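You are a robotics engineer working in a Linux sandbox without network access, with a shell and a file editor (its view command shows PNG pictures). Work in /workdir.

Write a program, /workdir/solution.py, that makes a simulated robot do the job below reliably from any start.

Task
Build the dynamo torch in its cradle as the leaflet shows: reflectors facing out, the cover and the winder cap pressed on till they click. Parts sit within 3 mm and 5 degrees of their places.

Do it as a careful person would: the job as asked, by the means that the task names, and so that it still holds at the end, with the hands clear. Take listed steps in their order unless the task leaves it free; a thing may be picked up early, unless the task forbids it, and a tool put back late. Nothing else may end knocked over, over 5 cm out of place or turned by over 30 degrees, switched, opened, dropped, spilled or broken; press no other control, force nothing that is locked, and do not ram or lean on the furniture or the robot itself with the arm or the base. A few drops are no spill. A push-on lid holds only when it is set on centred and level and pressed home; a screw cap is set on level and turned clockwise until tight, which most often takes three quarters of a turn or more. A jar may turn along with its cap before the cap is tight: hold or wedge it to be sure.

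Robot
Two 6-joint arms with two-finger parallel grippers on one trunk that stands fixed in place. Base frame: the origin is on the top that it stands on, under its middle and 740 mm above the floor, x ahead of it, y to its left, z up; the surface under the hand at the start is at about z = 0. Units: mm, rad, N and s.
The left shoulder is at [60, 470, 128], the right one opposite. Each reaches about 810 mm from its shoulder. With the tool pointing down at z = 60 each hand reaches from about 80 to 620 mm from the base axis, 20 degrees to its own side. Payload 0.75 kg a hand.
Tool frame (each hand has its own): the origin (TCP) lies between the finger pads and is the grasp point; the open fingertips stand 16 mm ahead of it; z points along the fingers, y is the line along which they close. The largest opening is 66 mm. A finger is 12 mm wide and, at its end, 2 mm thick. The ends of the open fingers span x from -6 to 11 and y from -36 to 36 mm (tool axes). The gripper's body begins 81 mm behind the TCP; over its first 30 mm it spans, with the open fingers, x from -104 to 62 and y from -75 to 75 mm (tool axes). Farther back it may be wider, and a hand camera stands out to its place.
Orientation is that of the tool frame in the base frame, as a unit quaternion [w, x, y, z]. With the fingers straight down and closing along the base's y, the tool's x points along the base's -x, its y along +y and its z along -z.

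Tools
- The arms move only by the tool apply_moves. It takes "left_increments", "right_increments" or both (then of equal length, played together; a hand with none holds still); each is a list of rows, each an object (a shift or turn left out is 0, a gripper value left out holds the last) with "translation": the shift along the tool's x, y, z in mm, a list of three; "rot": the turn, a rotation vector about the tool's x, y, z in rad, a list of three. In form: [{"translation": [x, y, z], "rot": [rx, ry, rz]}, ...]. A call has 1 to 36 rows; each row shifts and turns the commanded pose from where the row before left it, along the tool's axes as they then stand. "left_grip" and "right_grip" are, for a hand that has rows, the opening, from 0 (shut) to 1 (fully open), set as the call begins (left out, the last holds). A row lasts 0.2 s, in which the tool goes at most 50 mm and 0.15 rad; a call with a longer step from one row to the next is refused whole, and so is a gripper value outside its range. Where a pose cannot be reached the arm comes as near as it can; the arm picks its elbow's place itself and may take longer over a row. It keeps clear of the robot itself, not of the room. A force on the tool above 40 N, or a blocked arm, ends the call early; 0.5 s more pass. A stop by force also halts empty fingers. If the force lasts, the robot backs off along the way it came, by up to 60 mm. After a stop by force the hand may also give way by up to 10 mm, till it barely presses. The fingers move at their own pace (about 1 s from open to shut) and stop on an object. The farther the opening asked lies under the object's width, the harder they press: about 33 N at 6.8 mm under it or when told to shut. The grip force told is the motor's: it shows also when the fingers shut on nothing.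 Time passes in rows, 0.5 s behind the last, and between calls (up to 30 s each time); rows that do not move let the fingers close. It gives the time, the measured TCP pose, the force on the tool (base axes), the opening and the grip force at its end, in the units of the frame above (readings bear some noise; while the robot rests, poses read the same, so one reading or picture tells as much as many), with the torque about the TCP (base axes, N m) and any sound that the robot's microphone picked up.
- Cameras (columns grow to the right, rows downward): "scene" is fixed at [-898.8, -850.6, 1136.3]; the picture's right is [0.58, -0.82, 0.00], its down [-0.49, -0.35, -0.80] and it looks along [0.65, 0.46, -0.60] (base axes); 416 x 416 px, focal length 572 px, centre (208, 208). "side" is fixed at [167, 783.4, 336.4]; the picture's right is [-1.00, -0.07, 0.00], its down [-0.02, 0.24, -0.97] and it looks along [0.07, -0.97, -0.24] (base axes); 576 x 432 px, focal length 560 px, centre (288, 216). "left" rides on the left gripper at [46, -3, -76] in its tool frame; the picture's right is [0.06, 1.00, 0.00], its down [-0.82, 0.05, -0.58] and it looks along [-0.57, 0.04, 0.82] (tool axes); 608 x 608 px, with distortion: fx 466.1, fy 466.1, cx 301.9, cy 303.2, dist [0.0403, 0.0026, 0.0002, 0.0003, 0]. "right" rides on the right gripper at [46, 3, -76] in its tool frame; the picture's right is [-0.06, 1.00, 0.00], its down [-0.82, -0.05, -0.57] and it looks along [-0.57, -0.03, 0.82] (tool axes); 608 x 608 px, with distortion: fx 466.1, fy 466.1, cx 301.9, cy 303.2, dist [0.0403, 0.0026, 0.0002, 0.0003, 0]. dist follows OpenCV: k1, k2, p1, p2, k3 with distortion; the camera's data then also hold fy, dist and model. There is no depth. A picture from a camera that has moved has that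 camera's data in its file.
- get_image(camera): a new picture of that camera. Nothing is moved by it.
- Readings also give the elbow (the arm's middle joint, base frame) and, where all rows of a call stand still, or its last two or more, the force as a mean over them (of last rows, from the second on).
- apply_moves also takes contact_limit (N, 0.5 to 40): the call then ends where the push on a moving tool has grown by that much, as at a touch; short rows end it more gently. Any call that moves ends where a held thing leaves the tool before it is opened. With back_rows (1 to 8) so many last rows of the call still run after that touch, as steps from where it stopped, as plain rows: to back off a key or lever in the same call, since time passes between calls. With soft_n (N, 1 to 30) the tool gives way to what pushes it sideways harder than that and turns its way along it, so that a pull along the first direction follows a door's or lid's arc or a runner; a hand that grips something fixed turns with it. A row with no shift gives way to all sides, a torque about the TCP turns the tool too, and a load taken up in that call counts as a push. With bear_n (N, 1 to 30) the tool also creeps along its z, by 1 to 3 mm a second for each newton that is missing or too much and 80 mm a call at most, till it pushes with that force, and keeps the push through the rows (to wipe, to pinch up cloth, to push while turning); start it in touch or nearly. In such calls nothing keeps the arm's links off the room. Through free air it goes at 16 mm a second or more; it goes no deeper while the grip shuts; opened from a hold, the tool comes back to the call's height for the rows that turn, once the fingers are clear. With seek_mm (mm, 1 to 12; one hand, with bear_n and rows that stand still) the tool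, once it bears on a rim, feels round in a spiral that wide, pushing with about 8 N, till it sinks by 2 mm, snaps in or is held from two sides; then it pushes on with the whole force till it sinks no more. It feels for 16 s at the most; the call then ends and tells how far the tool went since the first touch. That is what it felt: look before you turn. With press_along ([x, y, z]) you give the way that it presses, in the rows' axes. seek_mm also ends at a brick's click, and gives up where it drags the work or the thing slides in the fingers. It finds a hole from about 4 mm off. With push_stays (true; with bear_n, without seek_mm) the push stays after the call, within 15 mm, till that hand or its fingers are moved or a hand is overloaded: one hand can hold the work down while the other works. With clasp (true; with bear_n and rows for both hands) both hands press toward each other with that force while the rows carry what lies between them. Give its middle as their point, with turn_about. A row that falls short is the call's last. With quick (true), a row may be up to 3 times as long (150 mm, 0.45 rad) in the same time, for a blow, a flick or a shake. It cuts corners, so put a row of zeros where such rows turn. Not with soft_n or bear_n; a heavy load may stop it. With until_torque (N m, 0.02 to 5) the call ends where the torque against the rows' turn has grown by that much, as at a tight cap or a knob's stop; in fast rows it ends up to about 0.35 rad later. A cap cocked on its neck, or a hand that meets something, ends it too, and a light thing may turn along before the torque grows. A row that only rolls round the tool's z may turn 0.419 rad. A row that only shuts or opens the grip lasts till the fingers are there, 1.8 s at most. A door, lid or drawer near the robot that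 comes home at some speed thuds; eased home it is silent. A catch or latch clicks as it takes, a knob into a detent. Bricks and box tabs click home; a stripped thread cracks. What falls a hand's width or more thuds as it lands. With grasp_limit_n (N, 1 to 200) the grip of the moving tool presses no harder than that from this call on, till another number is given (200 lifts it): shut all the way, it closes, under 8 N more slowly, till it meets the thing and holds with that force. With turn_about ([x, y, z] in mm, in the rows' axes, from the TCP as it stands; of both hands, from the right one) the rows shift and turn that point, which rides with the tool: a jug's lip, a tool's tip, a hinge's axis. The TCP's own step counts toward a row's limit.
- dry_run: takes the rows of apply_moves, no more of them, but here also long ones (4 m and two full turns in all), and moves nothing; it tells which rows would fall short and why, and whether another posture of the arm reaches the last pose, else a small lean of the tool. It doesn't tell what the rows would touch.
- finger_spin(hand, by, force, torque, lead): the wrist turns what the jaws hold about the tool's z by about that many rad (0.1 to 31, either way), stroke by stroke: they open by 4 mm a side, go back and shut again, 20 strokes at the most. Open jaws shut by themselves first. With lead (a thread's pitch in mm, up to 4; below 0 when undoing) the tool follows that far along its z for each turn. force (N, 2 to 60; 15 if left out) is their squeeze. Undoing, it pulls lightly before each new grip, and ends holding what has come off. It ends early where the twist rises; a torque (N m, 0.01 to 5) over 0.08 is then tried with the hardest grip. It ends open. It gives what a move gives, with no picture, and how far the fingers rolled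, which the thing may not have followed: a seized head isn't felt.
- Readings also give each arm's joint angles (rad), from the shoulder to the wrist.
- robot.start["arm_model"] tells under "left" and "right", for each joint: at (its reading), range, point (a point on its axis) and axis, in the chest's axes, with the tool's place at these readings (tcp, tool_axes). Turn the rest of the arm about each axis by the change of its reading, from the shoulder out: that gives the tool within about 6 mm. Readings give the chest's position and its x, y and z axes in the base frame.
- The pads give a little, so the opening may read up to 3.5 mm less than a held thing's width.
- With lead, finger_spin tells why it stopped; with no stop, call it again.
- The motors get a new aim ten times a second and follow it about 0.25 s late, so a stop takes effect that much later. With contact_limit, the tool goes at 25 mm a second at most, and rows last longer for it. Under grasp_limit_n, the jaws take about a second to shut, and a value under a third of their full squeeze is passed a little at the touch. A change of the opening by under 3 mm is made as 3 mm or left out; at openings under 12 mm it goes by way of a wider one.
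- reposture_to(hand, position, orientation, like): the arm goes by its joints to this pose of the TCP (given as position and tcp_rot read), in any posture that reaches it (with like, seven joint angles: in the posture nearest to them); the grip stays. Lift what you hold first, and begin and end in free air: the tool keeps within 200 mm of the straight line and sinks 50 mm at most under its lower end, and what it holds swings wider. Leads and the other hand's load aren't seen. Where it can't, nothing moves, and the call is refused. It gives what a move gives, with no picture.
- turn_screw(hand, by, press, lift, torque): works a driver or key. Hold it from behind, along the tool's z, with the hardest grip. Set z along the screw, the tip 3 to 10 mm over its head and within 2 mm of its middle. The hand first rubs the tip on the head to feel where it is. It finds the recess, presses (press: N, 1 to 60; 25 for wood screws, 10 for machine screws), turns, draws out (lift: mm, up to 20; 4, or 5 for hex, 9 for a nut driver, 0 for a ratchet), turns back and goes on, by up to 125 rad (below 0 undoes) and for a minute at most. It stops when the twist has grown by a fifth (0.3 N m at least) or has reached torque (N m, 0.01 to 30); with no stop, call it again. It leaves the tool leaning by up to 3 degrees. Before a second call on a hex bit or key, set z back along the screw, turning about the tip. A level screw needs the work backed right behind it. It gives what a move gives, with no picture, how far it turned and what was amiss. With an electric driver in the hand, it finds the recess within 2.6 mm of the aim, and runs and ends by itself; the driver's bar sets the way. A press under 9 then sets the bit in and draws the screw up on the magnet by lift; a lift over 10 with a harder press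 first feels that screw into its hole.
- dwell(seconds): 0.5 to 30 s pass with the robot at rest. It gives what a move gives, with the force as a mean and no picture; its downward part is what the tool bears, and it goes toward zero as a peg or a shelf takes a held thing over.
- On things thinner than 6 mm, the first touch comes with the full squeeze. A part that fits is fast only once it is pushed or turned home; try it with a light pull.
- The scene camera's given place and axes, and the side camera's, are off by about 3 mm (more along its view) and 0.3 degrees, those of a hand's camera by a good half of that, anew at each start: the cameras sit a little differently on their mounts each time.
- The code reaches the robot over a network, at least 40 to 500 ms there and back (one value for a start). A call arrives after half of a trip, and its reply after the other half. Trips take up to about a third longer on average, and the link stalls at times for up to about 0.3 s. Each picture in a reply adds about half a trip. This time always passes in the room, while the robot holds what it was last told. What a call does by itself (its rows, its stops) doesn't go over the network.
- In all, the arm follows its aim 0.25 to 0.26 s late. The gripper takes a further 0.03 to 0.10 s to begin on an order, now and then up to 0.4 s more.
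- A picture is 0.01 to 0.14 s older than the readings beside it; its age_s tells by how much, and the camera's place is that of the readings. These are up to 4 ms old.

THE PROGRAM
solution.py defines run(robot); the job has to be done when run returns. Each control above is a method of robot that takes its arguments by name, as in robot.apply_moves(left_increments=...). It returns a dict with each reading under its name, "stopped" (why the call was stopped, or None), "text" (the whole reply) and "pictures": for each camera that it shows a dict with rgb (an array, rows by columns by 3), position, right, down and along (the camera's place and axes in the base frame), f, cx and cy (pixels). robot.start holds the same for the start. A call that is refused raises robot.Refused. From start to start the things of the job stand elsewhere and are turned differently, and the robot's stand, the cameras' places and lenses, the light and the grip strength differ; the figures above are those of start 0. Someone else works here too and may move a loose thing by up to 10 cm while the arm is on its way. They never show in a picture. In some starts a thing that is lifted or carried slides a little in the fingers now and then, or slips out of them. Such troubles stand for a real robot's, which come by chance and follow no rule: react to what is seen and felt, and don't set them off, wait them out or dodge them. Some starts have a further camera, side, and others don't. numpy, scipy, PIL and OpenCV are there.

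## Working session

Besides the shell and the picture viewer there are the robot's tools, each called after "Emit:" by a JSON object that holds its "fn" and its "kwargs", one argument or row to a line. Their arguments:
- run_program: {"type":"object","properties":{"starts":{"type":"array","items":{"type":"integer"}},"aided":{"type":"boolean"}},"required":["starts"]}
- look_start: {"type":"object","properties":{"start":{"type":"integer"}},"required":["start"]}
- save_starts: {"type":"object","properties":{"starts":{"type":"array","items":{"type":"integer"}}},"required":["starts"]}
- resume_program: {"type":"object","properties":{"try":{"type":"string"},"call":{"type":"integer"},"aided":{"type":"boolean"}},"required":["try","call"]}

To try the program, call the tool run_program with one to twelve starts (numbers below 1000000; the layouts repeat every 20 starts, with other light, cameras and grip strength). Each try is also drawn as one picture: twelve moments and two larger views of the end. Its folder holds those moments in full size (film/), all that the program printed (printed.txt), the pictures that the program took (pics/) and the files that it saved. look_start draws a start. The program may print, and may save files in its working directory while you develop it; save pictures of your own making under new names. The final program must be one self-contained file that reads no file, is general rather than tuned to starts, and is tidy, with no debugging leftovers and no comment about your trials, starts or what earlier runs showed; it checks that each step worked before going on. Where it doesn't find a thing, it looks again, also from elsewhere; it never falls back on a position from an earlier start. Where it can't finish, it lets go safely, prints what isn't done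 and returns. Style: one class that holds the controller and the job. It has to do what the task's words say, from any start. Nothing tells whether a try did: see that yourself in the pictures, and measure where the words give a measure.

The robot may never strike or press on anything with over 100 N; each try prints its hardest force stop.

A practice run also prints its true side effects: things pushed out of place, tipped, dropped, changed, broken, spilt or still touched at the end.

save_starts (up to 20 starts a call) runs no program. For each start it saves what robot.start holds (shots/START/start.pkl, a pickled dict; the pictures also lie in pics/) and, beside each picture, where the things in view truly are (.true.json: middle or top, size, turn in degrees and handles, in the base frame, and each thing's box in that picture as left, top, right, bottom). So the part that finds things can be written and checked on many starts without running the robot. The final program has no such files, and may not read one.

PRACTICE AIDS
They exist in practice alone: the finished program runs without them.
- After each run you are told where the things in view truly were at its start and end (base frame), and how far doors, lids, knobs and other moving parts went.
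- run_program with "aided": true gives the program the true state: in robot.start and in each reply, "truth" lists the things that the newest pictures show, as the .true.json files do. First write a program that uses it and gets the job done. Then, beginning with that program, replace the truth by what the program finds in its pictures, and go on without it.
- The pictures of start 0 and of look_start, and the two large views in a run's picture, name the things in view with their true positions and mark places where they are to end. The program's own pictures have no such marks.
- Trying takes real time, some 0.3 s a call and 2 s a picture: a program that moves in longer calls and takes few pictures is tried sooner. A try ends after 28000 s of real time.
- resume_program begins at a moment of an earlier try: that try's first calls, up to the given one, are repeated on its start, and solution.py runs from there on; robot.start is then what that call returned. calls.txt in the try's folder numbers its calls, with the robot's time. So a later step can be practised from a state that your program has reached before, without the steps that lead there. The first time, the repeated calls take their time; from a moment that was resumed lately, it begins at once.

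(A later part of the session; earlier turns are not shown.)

```bash
cd /workdir && cat src/5_motion.py src/6_seeing.py; cat src/rec.py src/x1.py 2>/dev/null; cat dev/models.py dev/load.py
```

```text
class Trouble(Exception):
    """A step that did not work out."""


class TorchBuilder:
    """Holds the controller of both arms, what they know of the table, and the job."""

    def __init__(self, robot):
        self.robot = robot
        self.reply = robot.start
        self.arms = [make_arm(robot.start, hand) for hand in ('left', 'right')]
        self.leaflet = None
        self.things = {}
        self.take_readings(robot.start)

    # ------------------------------------------------------------ moving

    def take_readings(self, reply):
        self.reply = reply
        for arm in self.arms:
            angles = np.array(reply[arm.hand + '_joint angles'])[arm.real]
            exact = converge(arm, read_tool(reply, arm.hand), angles)
            arm.read = angles if exact is None else exact
            arm.opening = reply[arm.hand + '_opening']
        return reply

    def joints(self, arm):
        return arm.read + arm.offset

    def tool(self, arm):
        """Where the tool truly is."""
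        return forward(arm, self.joints(arm))[0]

    def other(self, arm):
        return self.arms[arm is self.arms[0]]

    def anchor(self, arm):
        """Rows are relative and their sum drifts: give the robot the present aim anew, as an absolute pose."""
        arm.sag = JOINT_SAG.copy()
        aim = arm.read + arm.sag
        T = forward(arm, aim)[0]
        x, y, z, w = Rotation.from_matrix(T[:3, :3]).as_quat().tolist()
        try:
            self.take_readings(self.robot.reposture_to(hand=arm.hand, position=T[:3, 3].tolist(), orientation=[w, x, y, z],
                                                       like=self.reply[arm.hand + '_joint angles']))
        except self.robot.Refused:
            pass
        arm.aim, arm.heading = aim, np.zeros(6)

    def send(self, arm, rows, opening=None, **options):
        if opening is not None:
            options[arm.hand + '_grip'] = float(np.clip(opening / FULL_OPENING, 0, 1))
        return self.take_readings(self.robot.apply_moves(**{arm.hand + '_increments': rows}, **options))

    def follow(self, arm, path, opening=None, **options):
        """Plays postures, one a row, leading each joint by its sag and friction. Returns why it was stopped."""
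        before, aims = self.joints(arm), []
        start, aim = before.copy(), arm.aim
        for q in path:
            moving = np.abs(q - before) > 0.0012
            arm.heading = np.where(moving, np.sign(q - before), arm.heading)
            before = np.where(moving, q, before)
            aim = np.where(before != start, q - arm.offset + arm.sag + arm.heading * JOINT_PLAY, aim)
            aims.append(aim)
        poses, rows = forward(arm, np.array([arm.aim] + aims))[0], []
        for a, b in zip(poses, poses[1:]):
            step = untwist(inv(a) @ b)
            n = int(max(np.linalg.norm(step[:3]) / 49, np.linalg.norm(step[3:]) / 0.148)) + 1
            rows += [{'translation': (rot(-step[3:] * i / n) @ step[:3] / n).tolist(), 'rot': (step[3:] / n).tolist()}
                     for i in range(n)]
        for first in range(0, len(rows), 36):
            stopped = self.send(arm, rows[first:first + 36], opening, **options)['stopped']
            if stopped:
                arm.aim = arm.read + arm.sag
                return stopped
        arm.aim = aim
        lead = aim - arm.read - arm.heading * JOINT_PLAY
        arm.sag += np.where(before != start, 0.7, 0.0) * (lead - arm.sag)
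        return None

    def paced(self, arm, corners, speed):
        """Postures, one a row, through these corners at speed mm a row, eased at both ends."""
        corners = np.array(corners)
        poses = forward(arm, corners)[0]
        cost = [max(np.linalg.norm(step[:3]) / speed, np.linalg.norm(step[3:]) / 0.13, 1e-6)
                for step in (untwist(inv(a) @ b) for a, b in zip(poses, poses[1:]))]
        at = np.r_[0, np.cumsum(cost)]
        n = int(np.ceil(at[-1] + min(1.0, at[-1])))
        pace = np.minimum(1, np.minimum(np.arange(n) + 1, n - np.arange(n)) / 2)
        times = at[-1] * np.cumsum(pace) / pace.sum()
        return np.stack([np.interp(times, at, column) for column in corners.T], 1)

    def line(self, arm, q, goal):
        """Postures along the straight way from posture q to the tool pose goal, or None."""
        T = forward(arm, q)[0]
        step = untwist(inv(T) @ goal)
        n = int(max(np.linalg.norm(step[:3]) / 12, np.linalg.norm(step[3:]) / 0.1)) + 1
        path = [q]
        for i in range(n):
            path.append(converge(arm, T @ twist(step * (i + 1) / n), path[-1]))
            if path[-1] is None:
                return None
        return path

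    def slide(self, arm, goal, speed=15.0, opening=None, **options):
        """Moves the tool straight to goal. Returns why it was stopped."""
        path = self.line(arm, self.joints(arm), goal)
        if path is None:
            raise Trouble('the %s arm cannot reach that far' % arm.hand)
        return self.follow(arm, self.paced(arm, path, speed), opening, **options)

    def settle(self, arm, goal, within, tries=6):
        """Corrects the tool's pose till the point between the fingertips is within so many mm of goal."""
        for _ in range(tries):
            error = untwist(inv(goal @ TIPS) @ self.tool(arm) @ TIPS)
            if max(np.hypot(*error[:2]), abs(error[2]) / 1.5, np.linalg.norm(error[3:]) * 35) < within:
                return True
            self.slide(arm, goal)
        return False

    def clearance(self, arm, postures, opening, ignore=()):
        """For each posture, how far the arm and its load stay from everything known."""
        hand, links = body_points(arm, postures, opening)
        if arm.load is not None:
            T = forward(arm, np.atleast_2d(postures))[0] @ arm.load.pose
            hand = np.concatenate([hand, arm.load.part.corners @ T[:, :3, :3].transpose(0, 2, 1) + T[:, None, :3, 3]], 1)
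        points = np.concatenate([hand, links], 1)
        girth = np.r_[np.zeros(hand.shape[1]), np.full(links.shape[1], 35.0)]
        other = self.other(arm)
        other_hand, other_links = body_points(other, self.joints(other), other.opening)
        gaps = [trunk_distance(points), cKDTree(other_hand[0]).query(points)[0] - 40,
                cKDTree(other_links[0]).query(points)[0] - 70]
        if self.leaflet is not None:
            gaps.append(leaflet_distance(apply(inv(self.leaflet), points)))
        for name, T in self.things.items():
            if name not in ignore:
                gaps.append(PARTS[name].distance(apply(inv(T), points)))
        return (np.min(gaps, axis=0) - girth).min(1)

    def route(self, arm, goal, opening):
        """The corners of a way to the posture goal that keeps clear, as low as it can be."""
        here = self.joints(arm)
        ends = [forward(arm, q)[0] for q in (here, goal)]
        hub = arm.points[1] + (230, -np.sign(arm.points[1][1]) * 260, 0)
        best, best_gap = None, -np.inf
        for height in (0, 100, 140, 200, 290):
            up, down = (self.line(arm, q, raised(T, max(0, height - T[2, 3]))) for q, T in zip((here, goal), ends))
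            if up is None or down is None:
                continue
            middle = posture(arm, pose((*hub[:2], max(height, 100)), DOWN))
            for between in ([], [np.r_[middle[:5], up[-1][5]], np.r_[middle[:5], down[-1][5]]]):
                turns = [up[-1]] + between + [down[-1]]
                across = [q for a, b in zip(turns, turns[1:]) for q in np.linspace(a, b, int(np.abs(b - a).max() / 0.06) + 2)]
                way = np.array(up + across + down[::-1])
                gaps = self.clearance(arm, way, opening)
                tips = forward(arm, way)[0] @ TIPS
                gone = np.minimum(*(np.abs(way - q).max(1) for q in (here, goal)))
                wanted = np.minimum(30, min(gaps[0], gaps[-1]) - 2 + 60 * gone)
                gap = min((gaps - wanted).min(), tips[:, 2, 3].min() - min(40, tips[0, 2, 3] - 3, tips[-1, 2, 3] - 3))
                if gap >= 0:
                    return way
                if gap > best_gap:
                    best, best_gap = way, gap
        if best_gap < -12:
            raise Trouble('the %s arm has no clear way' % arm.hand)
        return best

    def travel(self, arm, goal, opening=None):
        """Takes the tool through free air to the pose goal."""
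        q = posture(arm, goal)
        if q is None:
            raise Trouble('the %s arm cannot reach that far' % arm.hand)
        self.anchor(arm)
        way = self.route(arm, q, max(arm.opening, opening or 0))
        return self.follow(arm, self.paced(arm, way, 45 if arm.load is None else 30), opening)

    def park(self, arm):
        side = np.sign(arm.points[1][1])
        self.travel(arm, pose(arm.points[1] * (1, 1, 0) + (230, -side * 30, 230), rot((0, 0, 0)) @ DOWN))

    def viewpoint(self, arm, point, distance, yaw, lean=0.0, row=-0.22):
        """The tool pose from which the camera sees point, row focal lengths below the picture's middle."""
        R = rot((0, 0, yaw)) @ rot((0, lean, 0)) @ DOWN
        ray = arm.mount[:3, :3] @ unit(np.array([0, row, 1.0]))
        return pose(point - R @ (arm.mount[:3, 3] + distance * ray), R)
    # ------------------------------------------------------------ calibrating

    def calibrate(self):
        """Fits the joints' offsets, the cameras' lean and the shell's place to all sightings of the shell."""
        def unpack(x):
            for arm, own in zip(self.arms, x[3:].reshape(2, 9)):
                arm.offset = own[:6] * 0.04
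                arm.mount = TIPS @ pose(R=rot(own[6:] * 0.003)) @ inv(TIPS) @ arm.finger_mount
            self.things['shell'] = upright(x[0], x[1], 0, x[2] / 100)

        def errors(x):
            unpack(x)
            out = [x[3:]]
            for arm in self.arms:
                if arm.sightings:
                    reads, poses, weights = (np.array(column) for column in zip(*arm.sightings))
                    cameras = forward(arm, reads + arm.offset)[0] @ arm.mount
                    gaps = np.linalg.inv(cameras @ poses) @ self.things['shell']
                    out.append(np.einsum('nij,nj->ni', weights, np.c_[gaps[:, :3, 3], rotvec(gaps[:, :3, :3])]).ravel())
            return np.concatenate(out)

        shell = self.things['shell']
        start = np.r_[shell[:2, 3], yaw_of(shell) * 100, np.ravel([np.r_[arm.offset / 0.04, 0, 0, 0] for arm in self.arms])]
        unpack(least_squares(errors, start, loss='soft_l1', f_scale=2.0).x)

    def note_shell(self, view, fit):
        spread = 4 * np.linalg.inv(fit.information + 1e-6 * np.eye(6)) + np.diag(np.square([0.25] * 3 + [0.002] * 3))
        view.arm.sightings.append((view.read, fit.pose, np.linalg.cholesky(np.linalg.inv(spread)).T))

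import pickle, time, traceback
np.set_printoptions(precision=2, suppress=True, linewidth=190)
class Rec:
    def __init__(s, robot):
        s.r = robot; s.start = robot.start; s.Refused = robot.Refused; s.calls = []; s.n = 0; s.truth = {}
        s.note(robot.start)
    def note(s, r):
        for t in r.get('truth', None) or []:
            s.truth[t['name']] = t
    def __getattr__(s, name):
        f = getattr(s.r, name)
        def call(**kw):
            s.n += 1
            try: r = f(**kw)
            except s.Refused as e:
                s.calls.append((name, kw, str(e))); print('   REFUSED', name, e); raise
            s.note(r)
            k = dict(r); k['pictures'] = {c: {a: (cv2.imencode('.png', b)[1] if a == 'rgb' else b) for a, b in p.items()} for c, p in r.get('pictures', {}).items()}
            s.calls.append((name, kw, k))
            if r.get('stopped'): print('   STOPPED', s.n, name, r['stopped'])
            return r
        return call
    def save(s, extra=None): pickle.dump(dict(start=s.start, calls=s.calls, extra=extra), open('rec.pkl', 'wb'))
PARTS = {}
def run(robot):
    rec = Rec(robot); b = TorchBuilder(rec); log = []; moves = []
    follow = b.follow
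    def f(arm, path, *a, **k):
        q0 = arm.read.copy(); r = follow(arm, path, *a, **k)
        moves.append((arm.hand, len(path), q0, path[-1] - arm.offset, arm.read.copy(), arm.aim.copy(), arm.heading.copy(), arm.sag.copy())); return r
    b.follow = f
    tr = rec.truth
    t = tr[[n for n in tr if 'leaflet' in n][0]]
    b.leaflet = upright(*t['centre'][:2], 0, t['yaw'] * DEG) @ pose((0, -96, 0))
    def snap(arm, tag):
        rec.get_image(camera=arm.hand); log.append((tag, arm.hand, len(rec.calls) - 1, arm.read.copy(), arm.opening))
    def look(arm, tag, p, d, yaws, lean=0, row=-0.22, margin=30):
        for yaw in yaws:
            T = b.viewpoint(arm, np.array(p, float), d, yaw, lean, row); q = posture(arm, T)
            if q is not None and b.clearance(arm, q, 66)[0] > margin:
                try: b.travel(arm, T)
                except Trouble as e: print(tag, e); continue
                snap(arm, tag); return T
        print('no view', tag, arm.hand, p)
    try:
        for arm in b.arms[::-1]: b.park(arm)
        for arm, s in zip(b.arms, (1, -1)):
            for x, y in ((90, 290), (100, 120), (260, 100), (260, 270), (260, 430), (430, 400), (430, 250), (430, 80)):
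                look(arm, 'survey', (x, s * y, 0), 330, np.array([0, -1, 1, -2, 2, -3, 3]) * 0.5 * s, 0.15, margin=50)
            for name, t in list(tr.items()):
                if any(k in name for k in ('leaflet', 'bin', 'tape')): continue
                p = np.array(t['centre'], float)
                if 'shell' not in name and (p[1] > 0) != (s > 0): continue
                big = max(t['size']) > 100
                for k in range(5):
                    T = look(arm, name, p, (180, 150, 170, 150, 200)[k] if big else (135, 125, 135, 125, 150)[k], k * 2 * np.pi / 5 + np.array([0, .3, -.3, .6, -.6]), (0, -.3, .2, -.45, 0)[k], row=-0.25, margin=25)
                    if T is not None and k == 0:
                        for dz in (-6, -12):
                            n = rec.n; ok = b.settle(arm, raised(T, dz), 0.5, 8); print('settle', ok, rec.n - n)
            b.park(arm)
    except Exception: traceback.print_exc()
    print('time', b.reply['time'], rec.n); rec.save(dict(log=log, moves=moves, truth=tr))
import sys;sys.path.insert(0,'/workdir')
from solution import *
from types import SimpleNamespace as NS
D=dict(
shell=dict(bx=90,by=48,bz=12,bw=1.5,fx=78.6,fy=36.5,fz=20,ox=70.5,oy=28.5,wx=65,wy=23,wz=21,floor=15,lxo=67,lye=17.8,lz=25.5,lyo=25,ls0=-40,ls1=60,
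  r1a=-42.45,r1b=-40.15,r2a=-21.4,r2b=-19.06,rz=21.3,cy=17.7,ringx=-6,ri=11.4,ro=13.3,ringz=20.5,p1x=15,p1r=4,p1z=28.7,n1r=1.5,n1z=37.5,p2x=43,p2r=5,p2z=36.2,n2r=2,n2z=44.7),
reflector=dict(x0=-10,x1=10,y=22,h=26,b=0.6,dr=10,dy=10.7,dz=13,dt=1.2,t0=-7,t1=6,ty=7.5),
cell=dict(x=8.5,y=17,h=22,b=1.3,sy=11,sw=2.5,sx=3),
dynamo=dict(r=11,h=11,c0=3,c1=8,pr=4,ph=18.5),
small=dict(r=16,h=3.5,pr=5.5,ph=14,br=2.2),
drive=dict(r=20.5,h=3.5,hr=6.5,hh=12,s=4,sh=23,tr=2.5,th=30),
cover=dict(x=70,y=28,h=27,hx=43,hr=8.5),
winder=dict(o=9.5,i=4.3,h=9,ay=6,ah=5,ax=-56,kx=-50,kr=6.5,kh=26,kb=1.5),
cap=dict(r=8,h=11,b=1.2))
def solids(name,p):
    g=NS(**p)
    if name=='shell':
        S=[block(-g.bx,g.bx,-g.by,g.by,0,g.bz,'wood',g.bw),block(-69,69,-27,27,12,g.floor,'red')]
        for s in (-1,1):
            S+=[block(s*g.ox,s*g.fx,-g.fy,g.fy,g.bz,g.fz,'wood',.6),block(-g.ox,g.ox,s*g.oy,s*g.fy,g.bz,g.fz,'wood',.6),
                block(s*g.wx,s*g.ox,-g.oy,g.oy,g.floor,g.wz,'red',.6),block(-g.wx,g.wx,s*g.wy,s*g.oy,g.floor,g.wz,'red',.6),
                block(s*g.wx,s*g.lxo,-g.lye,g.lye,g.wz,g.lz,'red',0.3),block(g.ls0,g.ls1,s*g.wy,s*g.lyo,g.wz,g.lz,'red',0.3),
                block(g.r1b,g.r2a,s*g.cy,s*g.wy,g.floor,g.rz,'red',0.3)]
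        return S+[block(g.r1a,g.r1b,-g.wy,g.wy,g.floor,g.rz,'red',0.3),block(g.r2a,g.r2b,-g.wy,g.wy,g.floor,g.rz,'red',0.3),
            drum(g.ringx,g.ro,g.floor,g.ringz,'red'),drum(g.ringx,g.ri,g.ringz,g.ringz+.02,'groove'),drum(g.p1x,g.p1r,g.floor,g.p1z,'red'),drum(g.p2x,g.p2r,g.floor,g.p2z,'red'),
            drum(g.p1x,g.n1r,g.n1z-0.3,g.n1z,'steel'),drum(g.p2x,g.n2r,g.n2z-0.3,g.n2z,'steel')]
    if name=='reflector':
        return [block(g.x0,g.x1,-g.y,g.y,0,g.h,'black',g.b),prism([(g.t0,0),(g.t1,-g.ty),(g.t1,g.ty)],g.h,g.h+.1,'white')]+[
            drum(0,g.dr,0,g.dt,'steel',frame=pose((g.x0,s*g.dy,g.dz),rot((0,-np.pi/2,0)))) for s in(-1,1)]
    if name=='cell':
        return [block(-g.x,g.x,-g.y,g.y,0,g.h,'green',g.b)]+[block(-g.sx,g.sx,s*g.sy-g.sw,s*g.sy+g.sw,g.h,g.h+.1,'steel') for s in(-1,1)]
    if name=='dynamo':
        return [drum(0,g.r,0,g.h,'steel'),drum(0,g.r+.1,g.c0,g.c1,'copper'),drum(0,g.pr,g.h,g.ph,'brass',toothed=True)]
    if name=='small':
        return [drum(0,g.r,0,g.h,'white',toothed=True),drum(0,g.pr,g.h,g.ph,'white',toothed=True),drum(0,g.br,g.ph,g.ph+.05,'hole')]
    if name=='drive':
        return [drum(0,g.r,0,g.h,'yellow',toothed=True),drum(0,g.hr,g.h,g.hh,'yellow',.4),block(-g.s,g.s,-g.s,g.s,g.hh,g.sh,'yellow',.5),drum(0,g.tr,g.sh,g.th,'yellow',.4)]
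    if name=='cover':
        return [block(-g.x,g.x,-g.y,g.y,0,g.h,'glass'),drum(g.hx,g.hr,g.h,g.h+.05,'table')]
    if name=='winder':
        return [block(s*g.i,s*g.o,-g.o,g.o,0,g.h,'black',.6) for s in(-1,1)]+[block(-g.i,g.i,s*g.i,s*g.o,0,g.h,'black',.6) for s in(-1,1)]+[
            block(g.ax,-g.o,-g.ay,g.ay,0,g.ah,'black',.6),drum(g.kx,g.kr,g.ah,g.kh,'red',g.kb)]
    if name=='cap': return [drum(0,g.r,0,g.h,'red',g.b)]
KEY=dict(shell='wood',reflector='black',cell='green',dynamo='brass',small='white',drive='yellow',cover='glass',winder='red',cap='red')
TRUE={'shell':'torch shell','reflector':'reflector block','cell':'cell pack','dynamo':'dynamo','small':'small gear','drive':'drive gear','cover':'torch cover','winder':'torch winder','cap':'winder cap'}
def part(name,p=None): return make_part(name,solids(name,p or D[name]),KEY[name],2.2 if name in('shell','cover') else 1.3)
def points_like(name,p0,p):
    """edge rows of model p with the counts of model p0"""
    rows=[]
    for (a,b,*_),(pp,q,n,m,bevel,soft,to) in zip((e for s in solids(name,p0) for e in s.edges),(e for s in solids(name,p) for e in s.edges)):
        L=np.linalg.norm(q-pp);count=max(1,int(np.linalg.norm(b-a)/(2.2 if name in('shell','cover') else 1.3)));inset=min(bevel/L,.25)
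        for sh in inset+(1-2*inset)*(np.arange(count)+.5)/count: rows.append(np.r_[pp+sh*(q-pp),(q-pp)/L,n,m,bevel,soft,to])
    return np.array(rows)
def draw(view,fit,k=1,img=None,g=0.8):
    from load import bgr
    im=cv2.resize(bgr(view.rgb,g),None,fx=k,fy=k,interpolation=cv2.INTER_CUBIC) if img is None else img
    if fit is not None:
        for p,ok in zip(project(view,apply(fit.pose,fit.edges.points)),fit.good):
            cv2.circle(im,tuple(((p+.5)*k*16-8).astype(int)),14,(0,255,0) if ok else (255,0,255),-1,cv2.LINE_AA,4)
    return im
import pickle,numpy as np,cv2,sys
sys.path.insert(0,'/workdir/dev')
from mont import mont
np.set_printoptions(precision=2, suppress=True, linewidth=190)
def load(run): return pickle.load(open('/workdir/runs/'+run+'/rec.pkl','rb'))
def getpic(d,i):
    (c,p),=d['calls'][i][2]['pictures'].items();p=dict(p);p['rgb']=cv2.imdecode(p['rgb'],1);return p
def bgr(rgb,g=0.75): return np.ascontiguousarray((255*(rgb[:,:,::-1]/255.)**g).astype(np.uint8))
def crop(im,c,r,k):
    M=np.array([[k,0,k*(r-c[0])],[0,k,k*(r-c[1])]],float);return cv2.warpAffine(im,M,(int(2*r*k),)*2,flags=cv2.INTER_CUBIC)
```

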